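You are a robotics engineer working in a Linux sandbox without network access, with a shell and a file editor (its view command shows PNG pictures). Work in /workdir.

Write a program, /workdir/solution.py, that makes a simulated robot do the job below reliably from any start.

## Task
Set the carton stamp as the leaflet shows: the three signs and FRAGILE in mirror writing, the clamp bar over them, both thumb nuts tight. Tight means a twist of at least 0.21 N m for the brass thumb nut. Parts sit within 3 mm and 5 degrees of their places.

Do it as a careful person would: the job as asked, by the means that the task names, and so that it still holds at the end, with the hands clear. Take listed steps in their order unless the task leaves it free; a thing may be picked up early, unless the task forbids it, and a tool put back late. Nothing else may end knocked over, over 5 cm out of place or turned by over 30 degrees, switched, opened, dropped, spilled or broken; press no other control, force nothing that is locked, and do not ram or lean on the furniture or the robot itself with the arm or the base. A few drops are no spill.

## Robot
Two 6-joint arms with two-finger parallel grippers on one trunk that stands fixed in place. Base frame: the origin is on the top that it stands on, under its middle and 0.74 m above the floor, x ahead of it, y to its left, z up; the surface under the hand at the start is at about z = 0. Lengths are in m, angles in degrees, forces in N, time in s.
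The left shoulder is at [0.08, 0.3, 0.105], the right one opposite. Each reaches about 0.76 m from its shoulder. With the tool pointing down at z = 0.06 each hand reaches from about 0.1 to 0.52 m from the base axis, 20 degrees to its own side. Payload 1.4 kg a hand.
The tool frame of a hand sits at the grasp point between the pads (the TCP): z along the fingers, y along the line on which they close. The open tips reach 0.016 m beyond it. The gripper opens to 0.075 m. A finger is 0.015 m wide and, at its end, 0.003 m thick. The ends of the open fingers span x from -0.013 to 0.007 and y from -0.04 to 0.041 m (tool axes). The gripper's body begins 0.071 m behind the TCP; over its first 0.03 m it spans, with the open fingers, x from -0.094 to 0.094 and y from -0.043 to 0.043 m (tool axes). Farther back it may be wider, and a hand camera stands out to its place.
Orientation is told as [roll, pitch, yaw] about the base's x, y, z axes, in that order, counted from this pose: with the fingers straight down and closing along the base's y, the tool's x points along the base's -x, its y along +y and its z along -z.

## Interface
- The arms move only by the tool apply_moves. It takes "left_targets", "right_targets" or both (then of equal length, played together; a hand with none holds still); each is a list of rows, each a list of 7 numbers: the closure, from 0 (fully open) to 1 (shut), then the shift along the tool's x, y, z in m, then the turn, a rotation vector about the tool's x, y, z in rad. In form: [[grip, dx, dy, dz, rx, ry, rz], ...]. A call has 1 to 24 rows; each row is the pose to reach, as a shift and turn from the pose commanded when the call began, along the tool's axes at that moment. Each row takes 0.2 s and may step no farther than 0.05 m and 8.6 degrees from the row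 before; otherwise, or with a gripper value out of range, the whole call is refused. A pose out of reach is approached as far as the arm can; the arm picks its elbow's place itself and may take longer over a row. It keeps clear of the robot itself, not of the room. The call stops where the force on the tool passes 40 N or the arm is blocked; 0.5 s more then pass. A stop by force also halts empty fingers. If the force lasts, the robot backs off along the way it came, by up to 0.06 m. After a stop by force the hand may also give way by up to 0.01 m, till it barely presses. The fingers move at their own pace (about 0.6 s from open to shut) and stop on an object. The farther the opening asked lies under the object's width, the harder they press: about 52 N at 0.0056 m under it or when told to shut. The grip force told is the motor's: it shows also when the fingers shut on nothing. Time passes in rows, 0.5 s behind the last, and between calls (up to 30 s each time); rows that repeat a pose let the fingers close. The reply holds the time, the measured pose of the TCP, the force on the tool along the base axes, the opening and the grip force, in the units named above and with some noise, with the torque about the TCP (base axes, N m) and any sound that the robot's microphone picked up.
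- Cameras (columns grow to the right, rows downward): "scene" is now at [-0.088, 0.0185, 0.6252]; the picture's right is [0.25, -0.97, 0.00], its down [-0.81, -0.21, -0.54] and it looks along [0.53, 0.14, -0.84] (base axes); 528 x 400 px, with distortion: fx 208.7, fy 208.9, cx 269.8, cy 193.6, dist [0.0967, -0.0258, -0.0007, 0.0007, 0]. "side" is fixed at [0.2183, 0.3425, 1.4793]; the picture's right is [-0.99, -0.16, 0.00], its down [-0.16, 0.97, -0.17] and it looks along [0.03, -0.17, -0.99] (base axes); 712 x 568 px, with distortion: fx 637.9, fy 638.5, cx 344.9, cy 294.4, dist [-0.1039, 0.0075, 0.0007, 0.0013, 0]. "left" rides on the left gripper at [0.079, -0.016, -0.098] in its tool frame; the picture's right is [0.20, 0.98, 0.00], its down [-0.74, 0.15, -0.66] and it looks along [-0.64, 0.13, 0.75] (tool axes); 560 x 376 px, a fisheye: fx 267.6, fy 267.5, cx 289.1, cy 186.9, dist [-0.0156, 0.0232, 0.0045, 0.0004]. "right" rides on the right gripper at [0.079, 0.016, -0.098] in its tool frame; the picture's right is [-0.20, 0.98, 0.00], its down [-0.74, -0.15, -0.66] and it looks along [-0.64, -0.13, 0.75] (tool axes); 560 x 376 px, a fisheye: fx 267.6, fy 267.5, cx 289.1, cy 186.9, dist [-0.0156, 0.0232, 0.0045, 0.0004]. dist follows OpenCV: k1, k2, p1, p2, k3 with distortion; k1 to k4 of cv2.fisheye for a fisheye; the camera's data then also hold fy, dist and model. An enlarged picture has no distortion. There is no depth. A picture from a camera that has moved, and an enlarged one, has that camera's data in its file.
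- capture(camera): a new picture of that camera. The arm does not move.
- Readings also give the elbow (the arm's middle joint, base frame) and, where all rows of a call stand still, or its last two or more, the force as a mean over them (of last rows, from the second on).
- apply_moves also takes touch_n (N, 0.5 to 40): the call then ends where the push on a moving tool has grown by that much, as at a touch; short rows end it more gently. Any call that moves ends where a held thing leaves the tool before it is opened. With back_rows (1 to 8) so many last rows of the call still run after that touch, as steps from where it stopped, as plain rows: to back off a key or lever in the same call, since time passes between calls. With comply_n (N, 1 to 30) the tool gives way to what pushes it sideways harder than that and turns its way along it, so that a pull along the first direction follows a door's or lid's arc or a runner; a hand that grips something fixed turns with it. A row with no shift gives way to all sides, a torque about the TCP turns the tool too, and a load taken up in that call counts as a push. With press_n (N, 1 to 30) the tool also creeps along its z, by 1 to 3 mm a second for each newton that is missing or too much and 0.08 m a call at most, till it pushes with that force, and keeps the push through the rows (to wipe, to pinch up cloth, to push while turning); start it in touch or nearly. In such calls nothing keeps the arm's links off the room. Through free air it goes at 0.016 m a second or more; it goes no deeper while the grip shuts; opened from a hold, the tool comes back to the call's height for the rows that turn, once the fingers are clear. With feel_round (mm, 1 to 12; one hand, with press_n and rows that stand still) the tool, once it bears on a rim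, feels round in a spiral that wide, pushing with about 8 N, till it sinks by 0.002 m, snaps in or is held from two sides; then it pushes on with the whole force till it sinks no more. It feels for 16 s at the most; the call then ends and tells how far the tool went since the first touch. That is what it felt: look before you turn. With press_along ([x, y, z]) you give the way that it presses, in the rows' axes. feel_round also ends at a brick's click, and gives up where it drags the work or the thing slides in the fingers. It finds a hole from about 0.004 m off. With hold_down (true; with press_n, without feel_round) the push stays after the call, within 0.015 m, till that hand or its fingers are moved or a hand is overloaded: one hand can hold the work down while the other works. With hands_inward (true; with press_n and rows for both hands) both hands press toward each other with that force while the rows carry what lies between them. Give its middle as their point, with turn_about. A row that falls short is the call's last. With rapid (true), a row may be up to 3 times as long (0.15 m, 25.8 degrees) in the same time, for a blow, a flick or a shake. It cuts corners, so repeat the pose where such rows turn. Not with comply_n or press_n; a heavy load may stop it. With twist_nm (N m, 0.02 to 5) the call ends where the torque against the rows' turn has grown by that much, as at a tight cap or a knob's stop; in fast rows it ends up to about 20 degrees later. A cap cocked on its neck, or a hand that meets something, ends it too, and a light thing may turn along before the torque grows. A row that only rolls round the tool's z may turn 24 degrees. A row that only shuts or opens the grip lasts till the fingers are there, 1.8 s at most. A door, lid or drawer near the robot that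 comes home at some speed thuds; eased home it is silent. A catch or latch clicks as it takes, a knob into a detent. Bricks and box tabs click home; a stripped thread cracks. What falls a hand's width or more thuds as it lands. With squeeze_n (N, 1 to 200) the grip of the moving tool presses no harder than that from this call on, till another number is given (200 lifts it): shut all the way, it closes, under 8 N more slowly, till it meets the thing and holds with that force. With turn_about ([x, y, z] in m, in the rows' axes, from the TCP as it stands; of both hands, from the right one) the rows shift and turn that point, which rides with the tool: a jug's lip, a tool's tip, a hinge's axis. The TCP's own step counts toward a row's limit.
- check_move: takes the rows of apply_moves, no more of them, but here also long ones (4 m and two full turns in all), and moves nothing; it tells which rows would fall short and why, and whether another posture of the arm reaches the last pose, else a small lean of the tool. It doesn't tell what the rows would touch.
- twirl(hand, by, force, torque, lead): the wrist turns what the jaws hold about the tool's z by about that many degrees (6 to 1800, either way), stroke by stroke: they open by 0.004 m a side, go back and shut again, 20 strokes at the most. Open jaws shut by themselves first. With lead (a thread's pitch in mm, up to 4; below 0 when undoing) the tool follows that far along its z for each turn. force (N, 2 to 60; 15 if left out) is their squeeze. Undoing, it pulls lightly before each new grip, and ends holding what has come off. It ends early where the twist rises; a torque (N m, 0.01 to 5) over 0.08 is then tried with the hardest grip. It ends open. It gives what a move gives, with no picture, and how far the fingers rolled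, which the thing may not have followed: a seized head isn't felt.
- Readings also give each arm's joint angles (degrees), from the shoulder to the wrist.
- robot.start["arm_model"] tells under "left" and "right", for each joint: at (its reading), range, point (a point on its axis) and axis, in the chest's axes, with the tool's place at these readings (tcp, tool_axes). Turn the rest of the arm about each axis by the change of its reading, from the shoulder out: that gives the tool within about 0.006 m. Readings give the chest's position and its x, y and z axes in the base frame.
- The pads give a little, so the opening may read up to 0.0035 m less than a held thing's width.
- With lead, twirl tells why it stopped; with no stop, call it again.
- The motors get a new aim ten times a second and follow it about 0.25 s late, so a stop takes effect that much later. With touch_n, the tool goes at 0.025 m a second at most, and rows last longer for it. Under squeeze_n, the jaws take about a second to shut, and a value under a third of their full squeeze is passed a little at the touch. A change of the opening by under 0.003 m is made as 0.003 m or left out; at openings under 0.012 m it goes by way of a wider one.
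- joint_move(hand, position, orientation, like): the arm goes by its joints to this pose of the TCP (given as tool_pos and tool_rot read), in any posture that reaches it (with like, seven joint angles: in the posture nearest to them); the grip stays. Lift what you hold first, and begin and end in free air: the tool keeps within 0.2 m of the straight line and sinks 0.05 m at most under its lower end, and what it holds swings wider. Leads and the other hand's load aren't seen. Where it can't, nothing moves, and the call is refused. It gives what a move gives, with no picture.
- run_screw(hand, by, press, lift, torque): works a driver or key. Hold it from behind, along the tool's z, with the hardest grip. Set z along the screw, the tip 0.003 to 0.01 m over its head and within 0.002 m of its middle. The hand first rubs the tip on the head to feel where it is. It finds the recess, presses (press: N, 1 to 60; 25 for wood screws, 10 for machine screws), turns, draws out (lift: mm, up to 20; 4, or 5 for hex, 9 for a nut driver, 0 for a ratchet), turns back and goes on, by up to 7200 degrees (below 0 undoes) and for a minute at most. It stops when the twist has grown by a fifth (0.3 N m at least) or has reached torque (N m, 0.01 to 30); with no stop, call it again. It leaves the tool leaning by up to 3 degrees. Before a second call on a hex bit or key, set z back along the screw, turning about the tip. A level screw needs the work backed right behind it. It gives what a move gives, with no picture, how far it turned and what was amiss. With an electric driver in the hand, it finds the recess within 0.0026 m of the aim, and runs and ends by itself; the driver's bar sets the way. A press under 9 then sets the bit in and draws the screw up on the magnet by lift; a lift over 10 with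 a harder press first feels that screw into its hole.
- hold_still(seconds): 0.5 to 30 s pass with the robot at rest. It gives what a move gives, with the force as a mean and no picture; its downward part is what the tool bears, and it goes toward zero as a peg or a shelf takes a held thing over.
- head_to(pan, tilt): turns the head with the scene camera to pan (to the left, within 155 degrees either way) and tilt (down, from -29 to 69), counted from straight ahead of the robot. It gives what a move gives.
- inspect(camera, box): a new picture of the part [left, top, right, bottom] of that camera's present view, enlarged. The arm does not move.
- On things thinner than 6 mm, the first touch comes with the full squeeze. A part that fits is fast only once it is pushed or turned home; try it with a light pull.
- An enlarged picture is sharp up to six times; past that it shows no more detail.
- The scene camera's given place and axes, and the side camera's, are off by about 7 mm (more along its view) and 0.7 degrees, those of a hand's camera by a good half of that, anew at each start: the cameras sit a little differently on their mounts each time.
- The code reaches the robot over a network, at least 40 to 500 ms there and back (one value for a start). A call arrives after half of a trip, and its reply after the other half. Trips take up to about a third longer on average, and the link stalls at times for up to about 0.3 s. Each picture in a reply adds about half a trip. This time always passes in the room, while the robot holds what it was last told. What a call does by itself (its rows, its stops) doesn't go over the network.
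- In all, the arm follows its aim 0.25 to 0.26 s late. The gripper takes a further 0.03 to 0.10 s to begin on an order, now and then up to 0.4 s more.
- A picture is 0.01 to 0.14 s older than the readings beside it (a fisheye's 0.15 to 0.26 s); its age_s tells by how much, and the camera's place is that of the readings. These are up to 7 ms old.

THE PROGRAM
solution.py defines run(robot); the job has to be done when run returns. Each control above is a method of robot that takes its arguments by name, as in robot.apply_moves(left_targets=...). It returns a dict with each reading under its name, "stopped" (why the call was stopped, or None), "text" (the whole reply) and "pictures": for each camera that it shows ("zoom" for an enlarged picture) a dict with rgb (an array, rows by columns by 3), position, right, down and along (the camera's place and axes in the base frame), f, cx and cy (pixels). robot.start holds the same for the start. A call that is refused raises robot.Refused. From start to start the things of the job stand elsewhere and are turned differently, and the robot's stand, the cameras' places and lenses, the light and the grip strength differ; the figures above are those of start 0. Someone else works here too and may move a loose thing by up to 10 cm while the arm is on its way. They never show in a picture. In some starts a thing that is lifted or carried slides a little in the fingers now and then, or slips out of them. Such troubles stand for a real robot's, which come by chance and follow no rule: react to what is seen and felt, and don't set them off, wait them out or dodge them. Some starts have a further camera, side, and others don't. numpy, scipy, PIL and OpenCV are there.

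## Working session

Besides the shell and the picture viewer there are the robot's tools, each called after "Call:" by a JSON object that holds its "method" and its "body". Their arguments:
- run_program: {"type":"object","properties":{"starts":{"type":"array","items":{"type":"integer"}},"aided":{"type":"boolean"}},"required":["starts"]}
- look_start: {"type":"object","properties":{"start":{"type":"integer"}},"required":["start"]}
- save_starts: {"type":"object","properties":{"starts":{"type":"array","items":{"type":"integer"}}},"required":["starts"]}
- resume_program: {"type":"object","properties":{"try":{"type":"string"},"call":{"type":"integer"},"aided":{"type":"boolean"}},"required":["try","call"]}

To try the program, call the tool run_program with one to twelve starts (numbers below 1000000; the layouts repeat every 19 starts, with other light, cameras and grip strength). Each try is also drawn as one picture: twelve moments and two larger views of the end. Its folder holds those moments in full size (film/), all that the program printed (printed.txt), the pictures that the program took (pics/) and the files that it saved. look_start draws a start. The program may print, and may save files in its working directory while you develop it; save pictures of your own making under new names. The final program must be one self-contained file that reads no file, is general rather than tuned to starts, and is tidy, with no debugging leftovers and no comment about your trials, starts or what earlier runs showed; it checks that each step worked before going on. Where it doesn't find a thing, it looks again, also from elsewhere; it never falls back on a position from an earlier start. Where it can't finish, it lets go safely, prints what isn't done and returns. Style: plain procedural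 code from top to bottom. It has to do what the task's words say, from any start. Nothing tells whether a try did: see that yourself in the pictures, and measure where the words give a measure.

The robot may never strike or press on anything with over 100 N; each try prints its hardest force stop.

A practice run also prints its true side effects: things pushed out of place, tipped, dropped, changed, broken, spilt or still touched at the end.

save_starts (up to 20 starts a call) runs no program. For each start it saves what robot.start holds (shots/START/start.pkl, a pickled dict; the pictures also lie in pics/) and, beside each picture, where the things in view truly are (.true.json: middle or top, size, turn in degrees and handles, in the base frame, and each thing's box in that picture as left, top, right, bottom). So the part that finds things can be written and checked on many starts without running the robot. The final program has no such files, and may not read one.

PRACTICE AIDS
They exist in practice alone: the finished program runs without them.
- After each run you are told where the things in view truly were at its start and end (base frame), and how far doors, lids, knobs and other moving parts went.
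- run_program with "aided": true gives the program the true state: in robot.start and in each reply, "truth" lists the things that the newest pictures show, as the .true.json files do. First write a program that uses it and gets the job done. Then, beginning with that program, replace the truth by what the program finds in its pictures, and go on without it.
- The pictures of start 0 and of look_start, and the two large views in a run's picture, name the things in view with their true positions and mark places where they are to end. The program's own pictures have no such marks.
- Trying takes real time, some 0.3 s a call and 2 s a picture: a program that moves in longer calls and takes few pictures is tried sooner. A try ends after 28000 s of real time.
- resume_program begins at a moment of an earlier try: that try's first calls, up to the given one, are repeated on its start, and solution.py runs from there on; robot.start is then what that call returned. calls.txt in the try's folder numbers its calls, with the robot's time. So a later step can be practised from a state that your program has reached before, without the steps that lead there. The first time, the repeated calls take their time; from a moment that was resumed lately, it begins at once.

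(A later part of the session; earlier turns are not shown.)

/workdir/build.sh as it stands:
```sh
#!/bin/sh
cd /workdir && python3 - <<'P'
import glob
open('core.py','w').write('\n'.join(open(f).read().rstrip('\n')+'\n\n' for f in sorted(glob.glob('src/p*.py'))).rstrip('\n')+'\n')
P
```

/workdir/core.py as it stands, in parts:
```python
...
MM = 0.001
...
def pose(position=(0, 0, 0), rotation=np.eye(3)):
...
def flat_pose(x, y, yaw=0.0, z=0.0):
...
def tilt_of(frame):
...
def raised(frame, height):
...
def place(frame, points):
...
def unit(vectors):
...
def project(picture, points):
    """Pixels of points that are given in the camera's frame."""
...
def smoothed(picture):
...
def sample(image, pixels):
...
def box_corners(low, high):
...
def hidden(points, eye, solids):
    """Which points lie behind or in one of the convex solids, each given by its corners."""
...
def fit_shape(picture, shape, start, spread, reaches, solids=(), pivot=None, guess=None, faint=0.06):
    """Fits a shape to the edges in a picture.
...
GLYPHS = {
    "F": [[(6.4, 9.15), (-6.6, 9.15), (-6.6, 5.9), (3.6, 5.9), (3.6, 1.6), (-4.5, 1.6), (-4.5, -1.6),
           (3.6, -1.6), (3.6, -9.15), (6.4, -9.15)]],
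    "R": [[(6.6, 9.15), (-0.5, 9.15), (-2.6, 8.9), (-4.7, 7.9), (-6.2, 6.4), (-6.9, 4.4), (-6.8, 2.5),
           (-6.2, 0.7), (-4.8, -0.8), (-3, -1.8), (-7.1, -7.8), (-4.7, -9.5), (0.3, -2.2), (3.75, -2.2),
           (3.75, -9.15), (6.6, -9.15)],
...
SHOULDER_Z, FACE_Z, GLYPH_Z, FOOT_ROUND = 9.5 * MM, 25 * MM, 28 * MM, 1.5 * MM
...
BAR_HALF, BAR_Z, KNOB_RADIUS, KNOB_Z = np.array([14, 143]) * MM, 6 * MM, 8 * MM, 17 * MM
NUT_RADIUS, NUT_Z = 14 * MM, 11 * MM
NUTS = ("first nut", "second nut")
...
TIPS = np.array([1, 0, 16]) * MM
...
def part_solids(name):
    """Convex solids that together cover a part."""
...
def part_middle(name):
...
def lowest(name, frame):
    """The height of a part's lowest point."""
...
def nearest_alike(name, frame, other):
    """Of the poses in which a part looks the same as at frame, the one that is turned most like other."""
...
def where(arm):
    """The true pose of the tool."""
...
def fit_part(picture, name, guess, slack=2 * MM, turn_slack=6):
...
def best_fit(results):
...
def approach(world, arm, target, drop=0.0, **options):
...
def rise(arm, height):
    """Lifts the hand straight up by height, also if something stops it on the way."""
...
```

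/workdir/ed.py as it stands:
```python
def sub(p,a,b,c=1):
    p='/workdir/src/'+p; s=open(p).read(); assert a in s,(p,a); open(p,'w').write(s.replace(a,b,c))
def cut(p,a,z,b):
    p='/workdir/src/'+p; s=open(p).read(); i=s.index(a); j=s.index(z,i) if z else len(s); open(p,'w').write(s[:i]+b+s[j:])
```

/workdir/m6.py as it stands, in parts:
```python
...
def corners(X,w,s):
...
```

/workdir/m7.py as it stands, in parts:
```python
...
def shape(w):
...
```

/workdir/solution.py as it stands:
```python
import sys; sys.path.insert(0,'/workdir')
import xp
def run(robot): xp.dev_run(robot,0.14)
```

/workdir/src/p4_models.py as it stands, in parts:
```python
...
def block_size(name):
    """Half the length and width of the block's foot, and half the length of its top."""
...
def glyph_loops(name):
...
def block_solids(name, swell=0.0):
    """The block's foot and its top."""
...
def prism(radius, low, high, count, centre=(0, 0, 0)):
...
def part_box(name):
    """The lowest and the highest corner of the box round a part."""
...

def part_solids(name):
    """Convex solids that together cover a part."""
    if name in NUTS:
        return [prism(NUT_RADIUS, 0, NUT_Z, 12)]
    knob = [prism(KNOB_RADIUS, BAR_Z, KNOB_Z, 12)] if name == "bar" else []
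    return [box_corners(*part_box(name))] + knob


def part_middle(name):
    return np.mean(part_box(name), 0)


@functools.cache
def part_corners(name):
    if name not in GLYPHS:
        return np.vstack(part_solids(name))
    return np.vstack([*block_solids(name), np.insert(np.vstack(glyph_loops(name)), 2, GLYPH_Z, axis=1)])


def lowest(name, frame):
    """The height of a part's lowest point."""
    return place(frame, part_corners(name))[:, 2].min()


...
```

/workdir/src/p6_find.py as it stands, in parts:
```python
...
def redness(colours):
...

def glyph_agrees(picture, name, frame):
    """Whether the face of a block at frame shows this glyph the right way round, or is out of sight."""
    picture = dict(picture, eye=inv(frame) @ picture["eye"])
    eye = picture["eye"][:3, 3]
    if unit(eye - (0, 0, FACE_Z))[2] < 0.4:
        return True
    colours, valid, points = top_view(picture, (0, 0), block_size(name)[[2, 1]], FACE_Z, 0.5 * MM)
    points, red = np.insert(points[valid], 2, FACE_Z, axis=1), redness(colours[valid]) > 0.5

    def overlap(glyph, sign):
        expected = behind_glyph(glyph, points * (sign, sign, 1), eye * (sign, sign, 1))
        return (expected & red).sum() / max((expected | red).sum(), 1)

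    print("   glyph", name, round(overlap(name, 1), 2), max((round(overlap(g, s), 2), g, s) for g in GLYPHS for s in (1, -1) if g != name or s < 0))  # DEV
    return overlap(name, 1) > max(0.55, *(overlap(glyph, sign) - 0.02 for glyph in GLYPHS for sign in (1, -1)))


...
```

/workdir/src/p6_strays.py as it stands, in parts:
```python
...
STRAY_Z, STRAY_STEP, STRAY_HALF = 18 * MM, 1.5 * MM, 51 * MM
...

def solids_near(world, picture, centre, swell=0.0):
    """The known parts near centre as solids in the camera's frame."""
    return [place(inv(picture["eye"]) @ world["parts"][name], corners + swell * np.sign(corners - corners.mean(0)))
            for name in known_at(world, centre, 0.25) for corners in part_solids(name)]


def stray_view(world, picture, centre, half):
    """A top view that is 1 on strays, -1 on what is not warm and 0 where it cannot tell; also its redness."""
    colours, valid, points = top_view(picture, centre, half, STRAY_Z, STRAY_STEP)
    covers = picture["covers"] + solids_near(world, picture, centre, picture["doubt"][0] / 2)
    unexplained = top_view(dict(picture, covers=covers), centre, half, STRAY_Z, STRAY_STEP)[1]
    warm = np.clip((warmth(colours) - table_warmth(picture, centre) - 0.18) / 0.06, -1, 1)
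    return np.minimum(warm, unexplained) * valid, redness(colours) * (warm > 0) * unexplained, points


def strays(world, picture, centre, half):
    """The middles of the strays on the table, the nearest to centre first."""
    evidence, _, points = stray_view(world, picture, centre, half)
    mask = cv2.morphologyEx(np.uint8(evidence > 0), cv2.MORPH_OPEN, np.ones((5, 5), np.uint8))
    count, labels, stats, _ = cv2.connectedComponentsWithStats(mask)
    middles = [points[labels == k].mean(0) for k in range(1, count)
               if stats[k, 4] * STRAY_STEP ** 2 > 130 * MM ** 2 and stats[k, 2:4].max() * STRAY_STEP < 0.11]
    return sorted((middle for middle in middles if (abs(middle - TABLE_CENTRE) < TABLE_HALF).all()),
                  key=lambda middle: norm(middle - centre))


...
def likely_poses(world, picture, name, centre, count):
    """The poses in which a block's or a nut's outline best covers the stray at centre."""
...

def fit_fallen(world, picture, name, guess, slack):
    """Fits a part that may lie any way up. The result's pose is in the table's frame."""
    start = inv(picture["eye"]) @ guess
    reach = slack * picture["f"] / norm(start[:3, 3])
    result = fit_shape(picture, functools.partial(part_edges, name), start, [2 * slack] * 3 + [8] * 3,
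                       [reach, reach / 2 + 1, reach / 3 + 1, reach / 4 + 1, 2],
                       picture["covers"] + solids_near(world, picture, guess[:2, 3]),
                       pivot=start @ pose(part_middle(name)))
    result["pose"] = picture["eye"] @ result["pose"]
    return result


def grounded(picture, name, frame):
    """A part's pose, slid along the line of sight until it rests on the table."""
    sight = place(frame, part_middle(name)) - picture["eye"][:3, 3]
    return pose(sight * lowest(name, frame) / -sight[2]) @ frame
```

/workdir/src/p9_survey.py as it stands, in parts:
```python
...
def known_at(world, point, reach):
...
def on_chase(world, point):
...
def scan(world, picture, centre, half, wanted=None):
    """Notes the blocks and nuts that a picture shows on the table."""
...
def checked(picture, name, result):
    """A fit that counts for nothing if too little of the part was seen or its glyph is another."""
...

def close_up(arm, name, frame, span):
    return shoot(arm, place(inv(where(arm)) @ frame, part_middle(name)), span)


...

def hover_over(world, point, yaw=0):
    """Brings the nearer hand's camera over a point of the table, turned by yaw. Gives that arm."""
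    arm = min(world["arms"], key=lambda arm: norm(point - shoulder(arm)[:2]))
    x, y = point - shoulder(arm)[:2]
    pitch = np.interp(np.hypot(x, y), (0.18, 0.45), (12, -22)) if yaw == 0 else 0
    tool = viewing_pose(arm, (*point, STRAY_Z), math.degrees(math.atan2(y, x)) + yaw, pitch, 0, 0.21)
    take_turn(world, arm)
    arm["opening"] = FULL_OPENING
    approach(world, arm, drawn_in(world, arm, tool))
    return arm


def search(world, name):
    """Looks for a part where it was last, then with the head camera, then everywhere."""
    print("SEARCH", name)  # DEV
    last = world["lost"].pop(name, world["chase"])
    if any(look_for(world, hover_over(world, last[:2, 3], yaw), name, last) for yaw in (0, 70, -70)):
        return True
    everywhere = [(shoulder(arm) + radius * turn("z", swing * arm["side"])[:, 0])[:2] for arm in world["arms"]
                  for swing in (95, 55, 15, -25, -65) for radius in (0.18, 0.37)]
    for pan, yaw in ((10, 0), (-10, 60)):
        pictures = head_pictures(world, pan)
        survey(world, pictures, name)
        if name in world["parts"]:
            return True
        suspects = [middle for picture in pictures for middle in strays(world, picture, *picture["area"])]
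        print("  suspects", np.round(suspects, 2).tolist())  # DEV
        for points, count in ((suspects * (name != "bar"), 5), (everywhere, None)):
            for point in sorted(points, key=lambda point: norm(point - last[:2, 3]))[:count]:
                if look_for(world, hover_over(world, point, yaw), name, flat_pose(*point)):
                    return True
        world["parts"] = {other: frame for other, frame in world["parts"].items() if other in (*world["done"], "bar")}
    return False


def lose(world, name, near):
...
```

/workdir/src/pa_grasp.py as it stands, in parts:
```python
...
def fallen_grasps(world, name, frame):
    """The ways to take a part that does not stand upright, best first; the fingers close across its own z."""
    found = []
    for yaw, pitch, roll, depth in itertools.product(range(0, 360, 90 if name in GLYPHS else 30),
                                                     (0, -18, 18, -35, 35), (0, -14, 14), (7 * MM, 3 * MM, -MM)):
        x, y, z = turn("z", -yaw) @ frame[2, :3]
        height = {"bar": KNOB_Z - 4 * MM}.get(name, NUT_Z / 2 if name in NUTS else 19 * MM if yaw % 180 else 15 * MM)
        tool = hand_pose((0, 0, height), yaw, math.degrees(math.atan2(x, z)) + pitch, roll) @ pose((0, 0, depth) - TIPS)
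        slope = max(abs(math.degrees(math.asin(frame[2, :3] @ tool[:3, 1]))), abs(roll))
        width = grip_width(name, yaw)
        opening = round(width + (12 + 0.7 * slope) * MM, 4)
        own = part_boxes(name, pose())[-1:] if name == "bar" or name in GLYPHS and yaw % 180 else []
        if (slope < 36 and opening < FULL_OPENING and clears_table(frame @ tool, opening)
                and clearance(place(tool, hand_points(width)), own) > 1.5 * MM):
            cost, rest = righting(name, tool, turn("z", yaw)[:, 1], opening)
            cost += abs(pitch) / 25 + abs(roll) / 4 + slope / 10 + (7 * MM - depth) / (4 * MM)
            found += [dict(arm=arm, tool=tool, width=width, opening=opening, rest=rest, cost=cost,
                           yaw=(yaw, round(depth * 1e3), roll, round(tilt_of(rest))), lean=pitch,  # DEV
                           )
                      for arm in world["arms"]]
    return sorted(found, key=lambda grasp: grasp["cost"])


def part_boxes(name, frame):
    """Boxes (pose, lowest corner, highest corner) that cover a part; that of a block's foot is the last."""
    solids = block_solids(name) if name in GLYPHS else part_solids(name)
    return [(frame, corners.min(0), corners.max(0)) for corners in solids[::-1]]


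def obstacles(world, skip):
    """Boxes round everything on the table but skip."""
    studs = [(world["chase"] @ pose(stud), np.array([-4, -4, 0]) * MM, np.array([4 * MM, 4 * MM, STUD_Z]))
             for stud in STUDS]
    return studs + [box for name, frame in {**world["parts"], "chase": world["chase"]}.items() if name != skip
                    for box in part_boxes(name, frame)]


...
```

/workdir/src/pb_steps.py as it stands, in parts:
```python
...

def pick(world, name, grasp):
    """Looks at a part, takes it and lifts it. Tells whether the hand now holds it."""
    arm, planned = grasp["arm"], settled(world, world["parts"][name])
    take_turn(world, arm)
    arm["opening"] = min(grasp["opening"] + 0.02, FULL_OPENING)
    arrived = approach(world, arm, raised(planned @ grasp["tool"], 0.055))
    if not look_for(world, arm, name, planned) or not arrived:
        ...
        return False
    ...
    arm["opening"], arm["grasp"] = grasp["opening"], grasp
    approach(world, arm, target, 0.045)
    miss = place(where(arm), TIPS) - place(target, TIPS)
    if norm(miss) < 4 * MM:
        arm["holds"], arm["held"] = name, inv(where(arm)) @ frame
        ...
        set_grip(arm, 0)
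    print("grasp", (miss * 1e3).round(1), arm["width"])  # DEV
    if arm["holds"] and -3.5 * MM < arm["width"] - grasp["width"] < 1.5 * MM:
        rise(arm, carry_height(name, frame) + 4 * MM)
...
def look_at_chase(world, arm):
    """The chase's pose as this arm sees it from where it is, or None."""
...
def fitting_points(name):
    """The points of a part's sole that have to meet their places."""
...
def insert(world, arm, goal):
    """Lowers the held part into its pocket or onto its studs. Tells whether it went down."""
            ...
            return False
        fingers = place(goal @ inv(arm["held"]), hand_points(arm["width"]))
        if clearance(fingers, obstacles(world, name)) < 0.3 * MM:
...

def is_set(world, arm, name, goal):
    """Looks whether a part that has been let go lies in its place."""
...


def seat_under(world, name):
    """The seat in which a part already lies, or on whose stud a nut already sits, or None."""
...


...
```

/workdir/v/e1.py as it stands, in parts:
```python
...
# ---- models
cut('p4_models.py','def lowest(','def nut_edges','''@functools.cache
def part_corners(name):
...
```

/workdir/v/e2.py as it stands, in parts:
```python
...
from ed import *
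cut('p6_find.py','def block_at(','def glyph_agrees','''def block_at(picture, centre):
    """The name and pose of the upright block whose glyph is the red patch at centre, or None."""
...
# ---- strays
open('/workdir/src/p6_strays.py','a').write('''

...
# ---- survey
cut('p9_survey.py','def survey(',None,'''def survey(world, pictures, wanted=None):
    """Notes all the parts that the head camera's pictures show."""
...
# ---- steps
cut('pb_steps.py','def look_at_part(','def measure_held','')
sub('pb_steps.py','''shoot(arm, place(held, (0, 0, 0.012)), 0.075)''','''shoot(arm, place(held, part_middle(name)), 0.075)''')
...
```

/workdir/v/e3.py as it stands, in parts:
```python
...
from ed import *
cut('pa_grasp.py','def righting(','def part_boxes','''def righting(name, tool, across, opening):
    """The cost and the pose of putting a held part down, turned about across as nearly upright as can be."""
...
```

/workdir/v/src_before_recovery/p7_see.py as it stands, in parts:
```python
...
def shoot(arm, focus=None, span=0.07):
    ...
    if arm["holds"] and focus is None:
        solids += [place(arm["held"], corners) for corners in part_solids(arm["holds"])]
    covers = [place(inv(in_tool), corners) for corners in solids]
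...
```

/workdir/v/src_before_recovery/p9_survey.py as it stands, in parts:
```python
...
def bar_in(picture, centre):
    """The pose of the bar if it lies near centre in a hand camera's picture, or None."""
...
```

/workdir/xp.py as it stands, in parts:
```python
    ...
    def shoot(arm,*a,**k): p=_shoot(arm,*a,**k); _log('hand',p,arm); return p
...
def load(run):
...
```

```bash
cd /workdir && cat t4.py; grep -v "line\|held\|chase 0\|is_set\|glyph\|grip\| nut 0\|sight\|calibr\|check" runs/030_start11/trace.txt | sed -n '/^\[21[0-9] /,/^\[425 /p' | cut -c1-150 | head -70
```

```text
import re,sys,glob,numpy as np
for f in sys.argv[1:]:
    out=[]
    for l in open(f):
        m=re.search(r'held (.+?) ([\d.]+) \[(.*)\]',l)
        if m:
            v=np.array(m[3].split(),float)
            if np.linalg.norm(v[:3])>2 or np.linalg.norm(v[3:])>3 or float(m[2])<.33: out.append(l.strip())
        elif re.search('search|NO PLAN|STOP|SOUND|bar_in|wrench|calibrated|head ',l) or re.search(r'look .* \[ *-?\d\d\.',l): out.append(l.strip()[:120])
    print(f,len(out)); print('\n'.join(out[:32]))
[211 359] grasp [-1.   0.7  0.3] 0.021
[216 361] FORCED R [266. -41.  65.]
[216 366] LOST or tipped R 0.0 2
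[218 368] SEARCH R
[222 372]    fallen R 0.0 12 [269. -37.  68.] 5
[223 372]    fallen R 0.47 111 [274. -31.  13.] 50
[223 372] look R 0.47 [  6.2   6.5 -50.9] 49.8
[223 372] PLAN R 345.4 left (90, 3, 0, 0) -35 [ 0.19 -0.04  0.  ]
[228 388]    fallen R 0.56 139 [275. -32.  13.] 51
[228 388] look R 0.56 [ 1.  -0.8 -0.8] 50.8
[228 388] PLAN R 379.5 right (90, 3, 0, 6) 0 [ 0.19 -0.12  0.  ]
[234 403]    fallen R 0.39 107 [274. -33.  14.] 56
[235 403]    fallen R 0.54 134 [274. -32.  13.] 50
[235 403] look R 0.54 [-0.9 -0.2  0.8] 50.5
[237 409] grasp [-0.7  0.4 -1.1] 0.021
[242 411] FORCED R [ 179. -133.   67.]
[242 418] LOST or tipped R 0.0 6
[244 421] SEARCH R
[248 426]    fallen R 0.0 0 [ 188. -119.   55.] 6
[249 426]    fallen R 0.42 69 [ 179. -113.   11.] 90
[249 426] look R 0.42 [ -9.    5.6 -44. ] 90.1
[256 433] PLAN R 395.3 left (270, 3, 0, 12) 35 [ 0.19 -0.08  0.  ]
[260 445]    fallen R 0.51 107 [ 182. -112.   14.] 96
[260 445] look R 0.51 [3.6 1.2 2.5] 95.7
[262 449] grasp [-1.2  0.6  0.2] 0.021
[271 466] PLAN R 432.6 right 90 0.0 [ 0.28 -0.1   0.01]
[277 481] look R 0.59 [-0.5 -1.9 -0. ] 0.2
[281 488] PLAN R 473.2 left 90 0.0 [ 0.19 -0.08  0.  ]
[285 497] look R 0.54 [ 0.6  2.2 -0.3] 0.5
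[287 503] grasp [-0.6 -0.2  1.2] 0.021
[292 504] FORCED R [191. -78.  65.]
[292 509] LOST or tipped R 0.0 1
[294 512] SEARCH R
[301 526]    fallen R 0.0 0 [192. -80.  63.] 1
[302 526]    fallen R 0.56 102 [217. -82.  11.] 91
[302 526] look R 0.56 [ 25.5  -1.1 -52. ] 90.7
[302 526] PLAN R 526.1 right (90, -1, 0, 96) 0 [ 0.17 -0.12  0.01]
[306 535]    fallen R 0.44 89 [217. -80.  11.] 89
[307 535]    fallen R 0.46 92 [217. -80.  11.] 89
[307 535] look R 0.46 [ 0.1  1.2 -0.2] 89.0
[309 541] grasp [-0.8  0.8 -0.7] 0.0209
[316 558] LOST or tipped R 0.0209 96
[318 561] SEARCH R
[322 568]    fallen R 0.36 63 [ 169. -119.   11.] 90
[323 568]    fallen R 0.53 100 [ 169. -119.   11.] 90
[323 568] look R 0.53 [-3.9 -0.1 -4.3] 90.5
[331 574] PLAN R 573.8 right (270, 3, 0, 12) -35 [ 0.19 -0.12  0.  ]
[335 581]    fallen R 0.61 167 [ 172. -117.   11.] 91
[335 581] look R 0.61 [3.5 2.  0.2] 90.9
[337 586] grasp [-1.7 -0.7 -1.9] 0.021
[344 599] SHORT ["right hand out of reach, approached as far as the arm can: row 13 (row 13: the arm would meet the robot's body; short by 0.009 m and
[350 609] SHORT ["right hand out of reach, approached as far as the arm can: row 12 (row 12: the arm would meet the robot's body; short by 0.013 m and
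[359 630] PLAN R 630.0 right 90 0.0 [ 0.28 -0.1   0.01]
[363 638] look R 0.56 [ 2.9 -1.6 -0.1] 0.5
[365 643] grasp [-0.7  1.4 -1.6] 0.021
[372 655]   sunk [[-0.8, 0.2, 0.3], [-0.7, 0.1, 0.2]] [0.9, 0.8, 5.7] None
[376 657] MARK R 376
[386 664] PLAN A 519.3 left 0 12.0 [0.19 0.08 0.  ]
[391 672]    fallen A 0.52 114 [155. 297.   1.] 2
[391 672] look A 0.52 [-0.8  4.5  0.5] 2.0
[393 678] grasp [-2.1  0.4 -0.7] 0.0211
[398 680] FORCED A [215. 297.  55.]
[398 684] LOST or tipped A 0.0 2
[400 687] SEARCH A
[405 692]    fallen A 0.42 100 [214. 292.   0.] 0
[405 692] look A 0.43 [ -2.6  -5.1 -51.4] 0.4
[409 692] PLAN A 692.2 left 0 0.0 [0.19 0.08 0.  ]
[412 700] look A 0.51 [3.6 1.4 1.4] 0.7
[414 705] grasp [-1.2 -0.8 -0.8] 0.0211
[425 724] PLAN A 663.6 right 90 0.0 [ 0.28 -0.07  0.01]
```

```bash
cd /workdir && grep -h "fallen\|^.*look " runs/030_start12/trace.txt | cut -c1-100 | awk '/fallen/{print}' | head -40; grep "suspects" runs/030_start11/trace.txt | cut -c1-400; grep -c . runs/030_start11/trace.txt; grep "look second" runs/030_start11/trace.txt | awk '{print $6}' | sort -n | tail -5
```

```text
[102 185]    fallen umbrella 0.0 11 [360. -44.  78.] 2
[103 185]    fallen umbrella 0.67 167 [359. -52.  11.] 16
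[106 191]    fallen umbrella 0.62 156 [358. -53.  11.] 16
[230 373]    fallen F 0.0 49 [306. -87.  83.] 14
[231 373]    fallen F 0.66 147 [307. -83.  26.] 91
[234 379]    fallen F 0.6 161 [307. -82.  25.] 90
[306 502]    fallen A 0.0 17 [350.  56.  79.] 5
[307 502]    fallen A 0.62 147 [358.  51.  15.] 0
[310 508]    fallen A 0.54 132 [358.  51.  14.] 0
[370 618]    fallen I 0.59 150 [188.  -1.   0.] 0
[425 727]    fallen L 0.0 47 [304.  12.  77.] 7
[426 727]    fallen L 0.42 73 [306.  16.  37.] 116
[429 734]    fallen L 0.28 46 [304.  16.  39.] 110
[430 734]    fallen L 0.35 85 [293.  17.  31.] 47
[433 739]    fallen L 0.31 55 [305.  17.  40.] 116
[434 739]    fallen L 0.37 76 [291.  29.  36.] 65
[439 754]    fallen L 0.0 17 [293.  27.  40.] 68
[440 754]    fallen L 0.5 97 [297.   3.  19.] 18
[446 772]    fallen L 0.0 51 [300.  -1.  17.] 21
[447 772]    fallen L 0.34 57 [294.  13.  42.] 155
[450 777]    fallen L 0.0 52 [297.   3.  20.] 20
[451 777]    fallen L 0.32 57 [294.  11.  40.] 171
[454 783]    fallen L 0.0 55 [298.   0.  16.] 18
[455 783]    fallen L 0.5 121 [298.  10.  18.] 23
[460 798]    fallen L 0.56 104 [299.   7.  17.] 22
[533 927]    fallen E 0.43 112 [303.  26.  -1.] 7
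[534 927]    fallen E 0.0 80 [295.  25.   8.] 7
[539 942]    fallen E 0.0 46 [297.  28.   4.] 5
[540 942]    fallen E 0.69 162 [297.  31.   5.] 1
[605 1018]    fallen R 0.46 102 [304. -94.   2.] 6
[606 1018]    fallen R 0.0 65 [298. -99.   8.] 4
[849 1449]   suspects []
[946 1593]   suspects []
[978 1626]   suspects []
[1010 1660]   suspects []
[1042 1693]   suspects []
[1074 1727]   suspects []
[1106 1761]   suspects []
[1150 1814]   suspects []
[1182 1848]   suspects []
[1214 1882]   suspects []
[1246 1917]   suspects []
[1278 1950]   suspects []
[1310 1984]   suspects []
676
0.64
0.65
0.67
0.68
0.81
```

```bash
cd /workdir && grep -v "line\|held\|chase 0\|is_set\|glyph\|grip\| nut 0.* [0-9.]*$XX\|sight\|calibr\|check" runs/030_start11/trace.txt | sed -n '/^\[82[0-9] /,/^\[990 /p' | cut -c1-150 | head -36; cat > t16.py <<'E'
from xp import *
# t16 RUN name a b: hand pictures of measure_fallen between two clocks
L=load(sys.argv[1]); ims=[]
for e in L:
    if e['kind']=='hand' and e['file'] and float(sys.argv[2])<=e['clock']<=float(sys.argv[3]) and ('model' in e['pic'])==(len(sys.argv)>4):
        im=cv2.imread(e['file']); im=np.clip(im*1.4,0,255).astype(np.uint8); im=cv2.resize(im,(int(300*im.shape[1]/im.shape[0]),300)); cv2.putText(im,'%.0f'%e['clock'],(4,16),0,.5,(0,255,0)); ims.append(im)
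k=1500//ims[0].shape[1]; ims=[cv2.resize(i,ims[0].shape[1::-1]) for i in ims[:4*k]]
while len(ims)%k: ims.append(ims[0]*0)
cv2.imwrite('v/a.png',np.vstack([np.hstack(ims[j:j+k]) for j in range(0,len(ims),k)]))
E
python3 t16.py 030_start12 727 799
```

```text
[821 1416] FORCED second nut [ 297. -175.   52.]
[823 1427] SOUND ['heard: thud']
[823 1427] SEARCH second nut
[849 1449]   suspects []
[918 1565] PLAN second nut 1565.4 left (60, 3, 0, 30) -18 [0.19 0.   0.01]
[921 1572] SEARCH second nut
[946 1593]   suspects []
[950 1598] PLAN second nut 1598.5 left (60, 3, 0, 30) -18 [0.19 0.   0.01]
[953 1605] SEARCH second nut
[978 1626]   suspects []
[982 1632] PLAN second nut 1631.7 left (90, 7, 0, 36) -18 [ 0.19 -0.04  0.01]
[985 1638] SEARCH second nut
[1010 1660]   suspects []
[1014 1665] PLAN second nut 1664.8 left (60, -1, 0, 42) -35 [0.19 0.04 0.01]
[1017 1671] SEARCH second nut
[1042 1693]   suspects []
[1046 1698] PLAN second nut 1698.1 left (30, -1, 14, 30) -18 [ 0.19 -0.04  0.01]
[1049 1705] SEARCH second nut
[1074 1727]   suspects []
[1078 1732] PLAN second nut 1732.2 left (60, 3, 0, 42) -35 [0.19 0.04 0.01]
[1081 1739] SEARCH second nut
[1106 1761]   suspects []
[1110 1766] PLAN second nut 1766.1 left (60, 3, 0, 30) -18 [0.19 0.   0.01]
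[1113 1773] SEARCH second nut
[1116 1777] PLAN second nut 1777.1 left (30, -1, 14, 36) -18 [ 0.19 -0.04  0.01]
[1119 1783] SEARCH second nut
[1122 1787] PLAN second nut 1787.0 left (90, 7, 0, 90) -35 [ 0.19 -0.04  0.01]
[1125 1793] SEARCH second nut
[1150 1814]   suspects []
[1154 1820] PLAN second nut 1819.8 left (30, -1, 14, 30) -18 [ 0.19 -0.04  0.01]
[1157 1827] SEARCH second nut
[1182 1848]   suspects []
[1186 1854] PLAN second nut 1853.5 left (90, -1, -14, 30) -18 [0.19 0.   0.01]
[1189 1860] SEARCH second nut
[1214 1882]   suspects []
[1218 1888] PLAN second nut 1887.6 left (60, 3, 0, 42) -35 [0.19 0.04 0.01]
```

View /workdir/v/a.png

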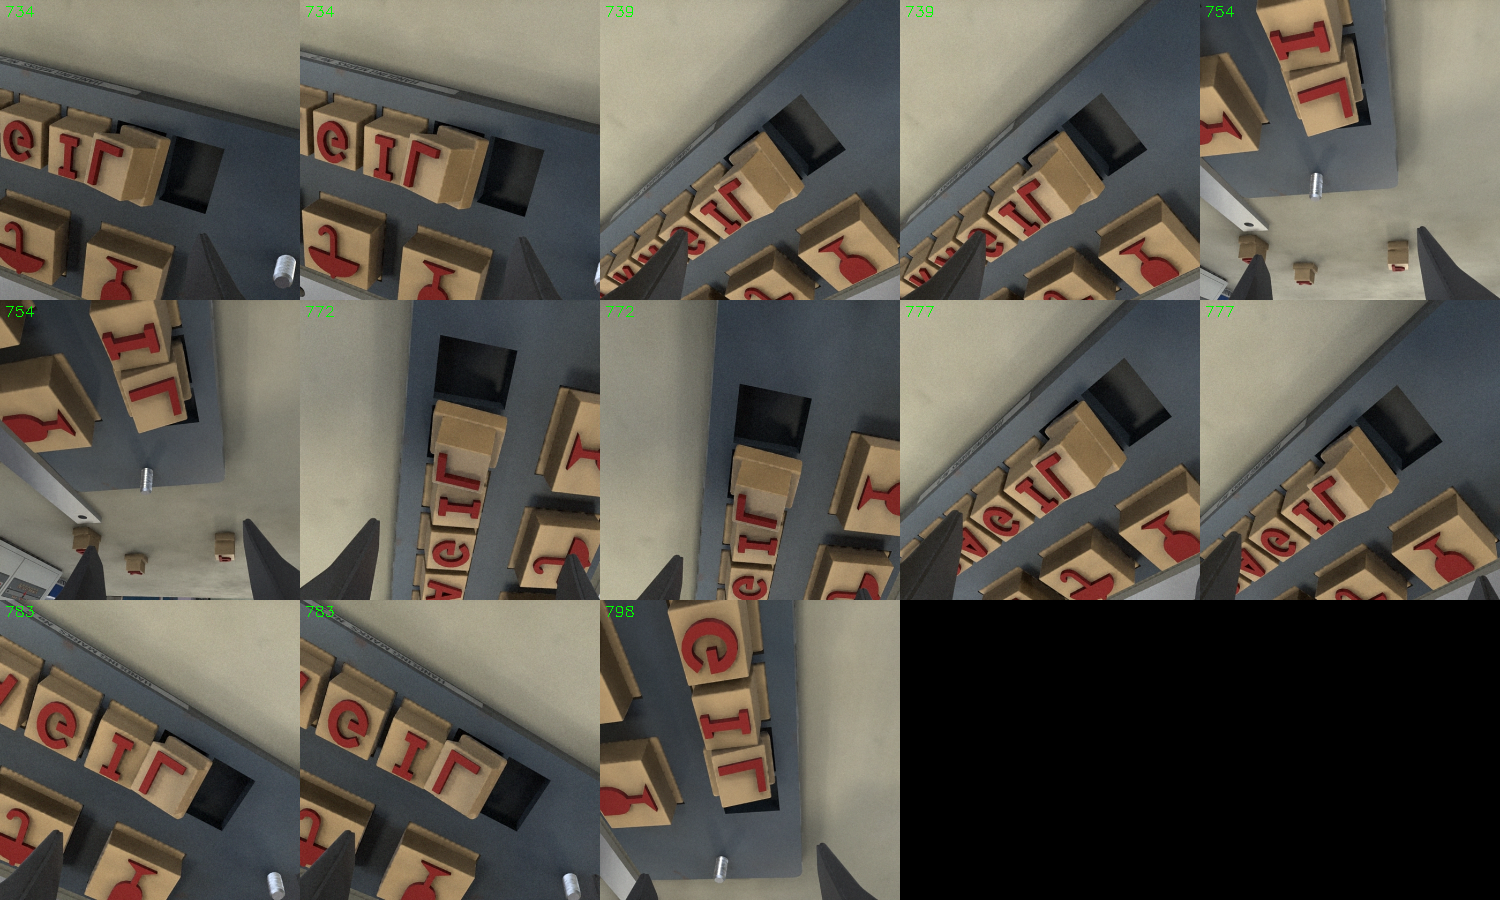

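```bash
cd /workdir && sed -n '/^\[91[0-9] /,/^\[953 /p' runs/030_start11/trace.txt | cut -c1-150 | head -30
```

```text
[911 1557]    fallen second nut 0.0 0 [163. 448.   0.] 0
[911 1557] look second nut 0.0 [-0.4  1.   0. ] 0.1
[914 1561]    fallen second nut 0.0 0 [ 44. 479.   0.] 0
[914 1561] look second nut 0.0 [-0.2 -0.2  0. ] 0.2
[917 1565]    fallen second nut 0.0 0 [273. 602.   0.] 0
[918 1565]    fallen second nut 0.64 66 [433. 657.  18.] 127
[918 1565] look second nut 0.64 [160.4  53.6  17.8] 127.3
[918 1565] PLAN second nut 1565.4 left (60, 3, 0, 30) -18 [0.19 0.   0.01]
[921 1572]    fallen second nut 0.0 0 [432. 648.  11.] 53
[921 1572] look second nut 0.0 [-0.2 -0.   0. ] 52.7
[921 1572] SEARCH second nut
[924 1576]    fallen second nut 0.0 34 [434. 650.  12.] 58
[924 1576] look second nut 0.0 [1.3 2.3 0.7] 57.7
[927 1580]    fallen second nut 0.0 0 [433. 647.  11.] 53
[927 1580] look second nut 0.0 [-0.1 -0.7  0. ] 52.9
[931 1588]    fallen second nut 0.0 4 [430. 646.  11.] 52
[931 1588] look second nut 0.0 [-2.7 -1.8 -0. ] 52.5
[946 1593]   suspects []
[949 1598]    fallen second nut 0.0 0 [271. 603.   0.] 0
[950 1598]    fallen second nut 0.62 67 [435. 648.  11.] 53
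[950 1598] look second nut 0.62 [162.4  45.   11.2] 53.0
[950 1598] PLAN second nut 1598.5 left (60, 3, 0, 30) -18 [0.19 0.   0.01]
[953 1605]    fallen second nut 0.0 0 [435. 648.  11.] 53
```

```bash
cd /workdir && python3 t16.py 030_start11 1564 1589 && cp v/a.png v/b.png && python3 t16.py 030_start11 1564 1577 full && python3 -c "
import cv2,numpy as np
a,b=cv2.imread('v/a.png'),cv2.imread('v/b.png'); w=max(a.shape[1],b.shape[1]); f=lambda i:np.pad(i,((0,0),(0,w-i.shape[1]),(0,0))); cv2.imwrite('v/a.png',np.vstack([f(a),f(b)[:300]]))"
```

```text
(no output)
```

View /workdir/v/a.png

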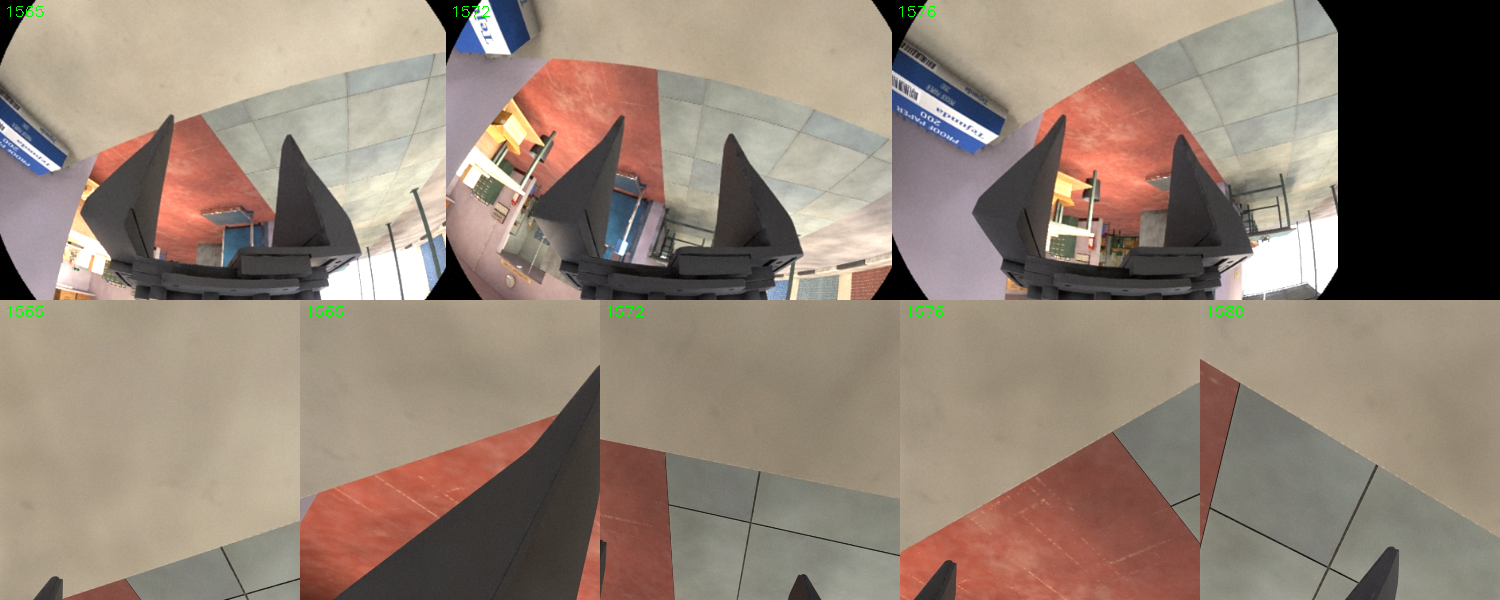

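```bash
cd /workdir && cat > v/e4.py <<'E'
import sys; sys.path.insert(0,'/workdir')
from ed import *
cut('p6_strays.py','def solids_near(','def stray_view','''def solids_near(world, picture, centre, swell=0.0, skip=None):
    """The known parts near centre as solids in the camera's frame."""
    return [place(inv(picture["eye"]) @ world["parts"][name], corners + swell * np.sign(corners - corners.mean(0)))
            for name in known_at(world, centre, 0.25) if name != skip for corners in part_solids(name)]


''')
sub('p6_strays.py','''    evidence, _, points = stray_view(world, picture, centre, half)''','''    evidence, red, points = stray_view(world, picture, centre, half)''')
sub('p6_strays.py','''stats[k, 2:4].max() * STRAY_STEP < 0.11]''','''stats[k, 2:4].max() * STRAY_STEP < 0.11
               and red[labels == k].mean() < 0.6]''')
cut('p6_strays.py','def fit_fallen(','def grounded','''def fit_fallen(picture, name, guess, slack):
    """Fits a part that may lie any way up. The result's pose is in the table's frame."""
    start = inv(picture["eye"]) @ guess
    reach = slack * picture["f"] / norm(start[:3, 3])
    result = fit_shape(picture, functools.partial(part_edges, name), start, [2 * slack] * 3 + [8] * 3,
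                       [reach, reach / 2 + 1, reach / 3 + 1, reach / 4 + 1, 2], picture["covers"],
                       pivot=start @ pose(part_middle(name)))
    result["pose"] = picture["eye"] @ result["pose"]
    return result


''')
cut('p9_survey.py','def close_up(','def hover_over','''def close_up(world, arm, name, frame, span):
    """An enlarged picture of a part; the chase and the parts round it count among its covers."""
    picture = shoot(arm, place(inv(where(arm)) @ frame, part_middle(name)), span)
    plate = place(inv(picture["eye"]) @ raised(world["chase"], -1.5 * MM), part_solids("chase")[0])
    picture["covers"] += [plate] + solids_near(world, picture, frame[:2, 3], skip=name)
    return picture


def measure_upright(world, arm, name, guess, slack):
    picture = close_up(world, arm, name, guess, 0.075)
    return checked(picture, name, fit_part(picture, name, guess, slack, 3))


def measure_fallen(world, arm, name, guesses):
    picture = close_up(world, arm, name, guesses[0], 0.11)
    results = [fit_fallen(picture, name, guess @ flat_pose(0, 0, yaw), 3 * MM)
               for guess in guesses for yaw in (0, 15 if name in NUTS else 180)]
    results += [fit_fallen(picture, name, result["pose"], 3 * MM) for result in sorted(results, key=merit)[-3:]]
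    result = checked(picture, name, best_fit(results))
    if lowest(name, result["pose"]) < 8 * MM and not on_chase(world, result["pose"][:2, 3]):
        result["pose"] = grounded(picture, name, result["pose"])
    print("   fallen", name, round(result["share"], 2), round(result["met"]), (result["pose"][:3, 3] * 1e3).round(), round(tilt_of(result["pose"])))  # DEV
    return result


def measure_near(world, arm, picture, name, guess):
    """The pose of a block or nut that lies at guess or, fallen, somewhere near it; or None."""
    if tilt_of(guess) < 3:
        best = measure_upright(world, arm, name, fit_part(picture, name, guess, 3 * MM)["pose"], 1.5 * MM)
    else:
        best = measure_fallen(world, arm, name, [guess])
    for middle in strays(world, picture, guess[:2, 3], (0.16, 0.16))[:4] if best["share"] < 0.5 else ():
        best = best_fit([best, measure_fallen(world, arm, name, likely_poses(world, picture, name, middle, 12))])
        if best["share"] > 0.5:
            break
    print("look", name, round(best["share"], 2), ((best["pose"] - guess)[:3, 3] * 1e3).round(1), round(tilt_of(best["pose"]), 1))  # DEV
    return best["pose"] if best["share"] > 0.35 else None


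def look_for(world, arm, name, guess):
    """Measures a part that should lie near guess, any way up, and notes what lies round it."""
    world["parts"].pop(name, None)
    picture = shoot(arm)
    scan(world, picture, guess[:2, 3], (0.16, 0.16), name)
    if name == "bar":
        frame = bar_in(picture, guess[:2, 3])
    else:
        frame = world["parts"].pop(name, guess)
        if norm((frame - guess)[:2, 3]) < 0.03:
            frame = measure_near(world, arm, picture, name, frame)
    if frame is None:
        lose(world, name, guess)
        return False
    world["parts"][name] = nearest_alike(name, frame, pose()) if name in NUTS else frame
    return True


''')
sub('p9_survey.py','''def search(world, name):''','''def look_from_above(world, name, guess, yaw):
    """Looks for a part round guess, and again from close by if it seems to lie far from there."""
    if not look_for(world, hover_over(world, guess[:2, 3], yaw), name, guess):
        return False
    found = world["parts"][name]
    return norm((found - guess)[:2, 3]) < 0.06 or look_for(world, hover_over(world, found[:2, 3]), name, found)


def search(world, name):''')
sub('p9_survey.py','''look_for(world, hover_over(world, last[:2, 3], yaw), name, last)''','''look_from_above(world, name, last, yaw)''')
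sub('p9_survey.py','''look_for(world, hover_over(world, point, yaw), name, flat_pose(*point))''','''look_from_above(world, name, flat_pose(*point), yaw)''')
cut('pb_steps.py','def is_set(','def seat_under','''def is_set(world, arm, name, seat):
    """Looks whether a block or the bar lies in its seat."""
    chase = look_at_chase(dict(world, done={*world["done"], name}, parts={**world["parts"], name: seat}), arm)
    seat = seat if chase is None else chase @ inv(world["chase"]) @ seat
    if name == "bar":
        picture = shoot(arm)
        picture["covers"] += solids_near(world, picture, seat[:2, 3], skip=name)
        result = fit_part(picture, name, seat, 1.5 * MM, 3)
    else:
        result = measure_upright(world, arm, name, seat, 1.5 * MM)
    off = place(result["pose"], fitting_points(name)) - place(seat, fitting_points(name))
    print("is_set", name, round(result["share"], 2), (off * 1e3).round(1).tolist())  # DEV
    return result["share"] > 0.35 and abs(off).max() < 3 * MM


''')
sub('pb_steps.py','fingers = place(goal @ inv(arm["held"])','fingers = place(seat @ inv(arm["held"])')
sub('pb_steps.py','''    approach(world, arm, target, 0.045)
    miss = place(where(arm), TIPS) - place(target, TIPS)
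    if norm(miss) < 4 * MM:''','''    if norm(come_down(world, arm, target)) < 4 * MM:''')
sub('pb_steps.py','''    print("grasp", (miss * 1e3).round(1), arm["width"])  # DEV
''','''    print("width", arm["width"])  # DEV
''')
sub('pb_steps.py','''def pick(world''','''def come_down(world, arm, target):
    """Lowers the open fingers round a part, again if they come to rest well off. Gives their miss."""
    correction = np.zeros(3)
    for last in (False, False, True):
        approach(world, arm, pose(correction) @ target, 0.045)
        miss = place(where(arm), TIPS) - place(target, TIPS)
        print("grasp", (miss * 1e3).round(1))  # DEV
        if last or abs(miss).max() < 2.2 * MM or miss[2] > 4 * MM:
            return miss
        correction -= np.clip(0.7 * miss, -2.5 * MM, 2.5 * MM)
        rise(arm, 0.045)


def pick(world''')
E
python3 v/e4.py && ./build.sh && cat > t17.py <<'E'
from xp import *
# t17 RUN name clock_a clock_b: replay the stray finder on logged (full, zoom) pairs
L=load(sys.argv[1]); n=sys.argv[2]; core.print=lambda *a:None
for i,e in enumerate(L):
    if e['by']=='look_for' and float(sys.argv[3])<=e['clock']<=float(sys.argv[4]):
        Z=[z for z in L[i+1:i+5] if z['clock']==e['clock'] and z['by']=='close_up' and z['file']]
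        if not Z: continue
        A=picture(e); B=picture(Z[-1]); w=dict(parts={k:v for k,v in Z[-1]['parts'].items() if k!=n},chase=e['chase'],done=e['done'])
        eye=B['eye']; c=(eye[:3,3]+eye[:3,2]*(STRAY_Z-eye[2,3])/eye[2,2])[:2]
        S=strays(w,A,c,(.1,.1))
        if not S: print(e['clock'],'no stray'); continue
        core.shoot=lambda *a: dict(B,covers=list(B['covers'])); core.where=lambda a:np.eye(4); t0=time.time()
        r=core.measure_fallen(w,None,n,likely_poses(w,A,n,S[0],12))
        print(round(e['clock']),'%.2f %.0f'%(r['share'],r['met']),(r['pose'][:3,3]*1e3).round(),round(tilt_of(r['pose'])),round(time.time()-t0,1))
E
python3 t17.py 030_start12 L 720 800; python3 t17.py 030_start11 R 370 590
```

```text
727 0.48 61 [293.  15.  41.] 148 1.2
734 0.00 91 [298.   9.  17.] 14 1.1
739 0.45 74 [277.  21.  40.] 65 1.1
754.5 no stray
772 0.00 131 [300.  11.  14.] 24 1.1
777 0.35 56 [295.  -1.  37.] 140 1.1
783 0.00 128 [299.  10.  16.] 25 1.2
798.2 no stray
372 0.49 109 [274. -31.  13.] 50 1.3
387.6 no stray
403 0.57 129 [274. -32.  14.] 50 1.4
426 0.42 69 [ 179. -113.   11.] 90 1.2
445 0.71 87 [ 181. -112.   12.] 91 1.2
481 0.59 165 [189. -80.   0.] 0 1.5
497 0.54 153 [189. -77.   0.] 0 1.5
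526 0.56 102 [217. -82.  11.] 91 1.3
535 0.46 92 [217. -80.  11.] 89 1.1
568 0.54 100 [ 169. -119.   11.] 91 1.2
581.2 no stray
```

```bash
cd /workdir && cat > v/e5.py <<'E'
import sys; sys.path.insert(0,'/workdir')
from ed import *
cut('p4_models.py','def part_solids(','def lowest','''def part_solids(name):
    """Convex solids that together cover a part, the lowest first."""
    if name in NUTS:
        return [prism(NUT_RADIUS, 0, NUT_Z, 12)]
    if name in GLYPHS:
        outline = np.vstack(glyph_loops(name))
        return block_solids(name) + [box_corners((*outline.min(0), FACE_Z), (*outline.max(0), GLYPH_Z))]
    knob = [prism(KNOB_RADIUS, BAR_Z, KNOB_Z, 12)] if name == "bar" else []
    return [box_corners(*part_box(name))] + knob


def part_middle(name):
    return np.mean(part_box(name), 0)


@functools.cache
def part_corners(name):
    return np.vstack(part_solids(name))


''')
cut('pa_grasp.py','def part_boxes(','def obstacles','''def part_boxes(name, frame):
    """Boxes (pose, lowest corner, highest corner) that cover a part."""
    return [(frame, corners.min(0), corners.max(0)) for corners in part_solids(name)]


''')
sub('pa_grasp.py','part_boxes(name, pose())[-1:]','part_boxes(name, pose())[:1]')
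sub('p7_see.py','''        solids += [place(arm["held"], corners) for corners in part_solids(arm["holds"])]''','''        solids += [place(arm["held"], corners) for corners in part_solids(arm["holds"])]''')
sub('p6_find.py','''    """Whether the face of a block at frame shows this glyph the right way round, or is out of sight."""''','''    """Whether the red on a block at frame is this glyph the right way round, or is rightly out of sight."""''')
sub('p6_find.py','''    if unit(eye - (0, 0, FACE_Z))[2] < 0.4:
        return True
''','''    if unit(eye - (0, 0, FACE_Z))[2] < 0.4:
        core = (np.indices((7, 7, 7)).reshape(3, 1, -1).T - (3, 3, -1)) * np.r_[block_size(name)[[2, 1]] / 4, 3 * MM]
        colours = sample(smoothed(picture), project(picture, place(inv(picture["eye"]), core))) + 3
        print("   red", redness(colours).mean().round(2))  # DEV
        return redness(colours).mean() < 0.06
''')
E
python3 v/e5.py && ./build.sh && sed -i 's/core.print=lambda \*a:None/core.print=lambda *a: print(*a,end=" ") if a[0].strip() in("red","glyph") else 0/' t17.py && python3 t17.py 030_start12 L 720 800; python3 t17.py 030_start11 R 370 590
```

```text
   red 0.03 727 0.48 61 [293.  15.  41.] 148 1.4
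   glyph L 0.0 (np.float64(0.0), 'umbrella', 1) 734 0.00 148 [299.  10.  15.] 24 1.4
   red 0.01 739 0.45 74 [277.  21.  40.] 65 1.4
754.5 no stray
   glyph L 0.0 (np.float64(0.0), 'umbrella', 1) 772 0.00 131 [300.  11.  14.] 24 1.4
   red 0.05 777 0.36 61 [295.  -1.  38.] 140 1.3
   glyph L 0.0 (np.float64(0.0), 'umbrella', 1) 783 0.00 120 [298.  10.  18.] 23 1.4
798.2 no stray
   red 0.0 372 0.49 109 [274. -31.  13.] 50 1.5
387.6 no stray
   red 0.0 403 0.57 129 [274. -32.  14.] 50 1.4
   red 0.0 426 0.42 69 [ 179. -113.   11.] 90 1.3
   red 0.0 445 0.71 87 [ 181. -112.   12.] 91 1.2
   glyph R 0.97 (np.float64(0.79), 'P', 1) 481 0.59 165 [189. -80.   0.] 0 1.6
   glyph R 0.95 (np.float64(0.78), 'P', 1) 497 0.54 153 [189. -77.   0.] 0 1.6
   red 0.0 526 0.56 102 [217. -82.  11.] 91 1.3
   red 0.0 535 0.46 92 [217. -80.  11.] 89 1.3
   red 0.0 568 0.54 100 [ 169. -119.   11.] 91 1.3
581.2 no stray
```

```bash
cd /workdir && cat > v/e6.py <<'E'
import sys; sys.path.insert(0,'/workdir')
from ed import *
cut('p6_find.py','def glyph_agrees(','    def overlap','''def glyph_agrees(picture, name, frame):
    """Whether the red on a block at frame is this glyph the right way round, or is rightly out of sight."""
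    to_camera = inv(picture["eye"]) @ frame
    eye, (_, half_y, top_x) = inv(to_camera)[:3, 3], block_size(name) - MM
    facing = unit(eye - (0, 0, FACE_Z))[2] > 0.4
    heights = [FACE_Z] if facing else np.arange(3, 22, 3) * MM
    points = np.array(list(itertools.product(np.linspace(-top_x, top_x, 40), np.linspace(-half_y, half_y, 40), heights)))
    seen = place(to_camera, points)
    visible = ~hidden(seen, np.zeros(3), picture["covers"])
    red = (redness(sample(smoothed(picture), project(picture, seen)[None])[0] + 3) > 0.5) & visible
    if not facing:
        print("   red", red.mean().round(2))  # DEV
        return red.mean() < 0.05

''')
sub('p6_find.py','''eye * (sign, sign, 1))
''','''eye * (sign, sign, 1)) & visible
''')
E
python3 v/e6.py && ./build.sh && python3 t17.py 030_start12 L 720 800; python3 t17.py 030_start11 R 470 590
```

```text
   red 0.04 727 0.48 61 [293.  15.  41.] 148 1.3
   glyph L 0.92 (np.float64(0.61), 'E', 1) 734 0.63 148 [299.  10.  15.] 24 1.4
   red 0.01 739 0.45 74 [277.  21.  40.] 65 1.4
754.5 no stray
   glyph L 0.95 (np.float64(0.69), 'E', 1) 772 0.54 131 [300.  11.  14.] 24 1.4
   red 0.06 777 0.00 61 [295.  -1.  38.] 140 1.4
   glyph L 0.93 (np.float64(0.58), 'E', 1) 783 0.50 120 [298.  10.  18.] 23 1.4
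798.2 no stray
   glyph R 0.98 (np.float64(0.78), 'P', 1) 481 0.59 165 [189. -80.   0.] 0 1.6
   glyph R 0.98 (np.float64(0.8), 'P', 1) 497 0.54 153 [189. -77.   0.] 0 1.6
   red 0.0 526 0.56 102 [217. -82.  11.] 91 1.4
   red 0.0 535 0.46 92 [217. -80.  11.] 89 1.3
   red 0.0 568 0.54 100 [ 169. -119.   11.] 91 1.3
581.2 no stray
```

```bash
cd /workdir && sed -i 's/0.14/0.06/' solution.py && python3 t2.py 3 11 2>&1 | tail -3
```

```text
3 gla:R0/10 umb:R0 arr:R0 F:L90>R90 R:L270/10 A:L270/10 G:L270/10 I:L90/10 L:L270/10 E:L270/20 bar:R180/20 fir:R0 sec:R90>L0 5
11 gla:R0/10 umb:R90 arr:R0 F:L90/10>R90 R:L0>R90 A:L180>R90 G:L0>R90 I:L270/10 L:L270 E:L270/10 bar:L180/29 fir:R0 sec:R0>L0 9
```

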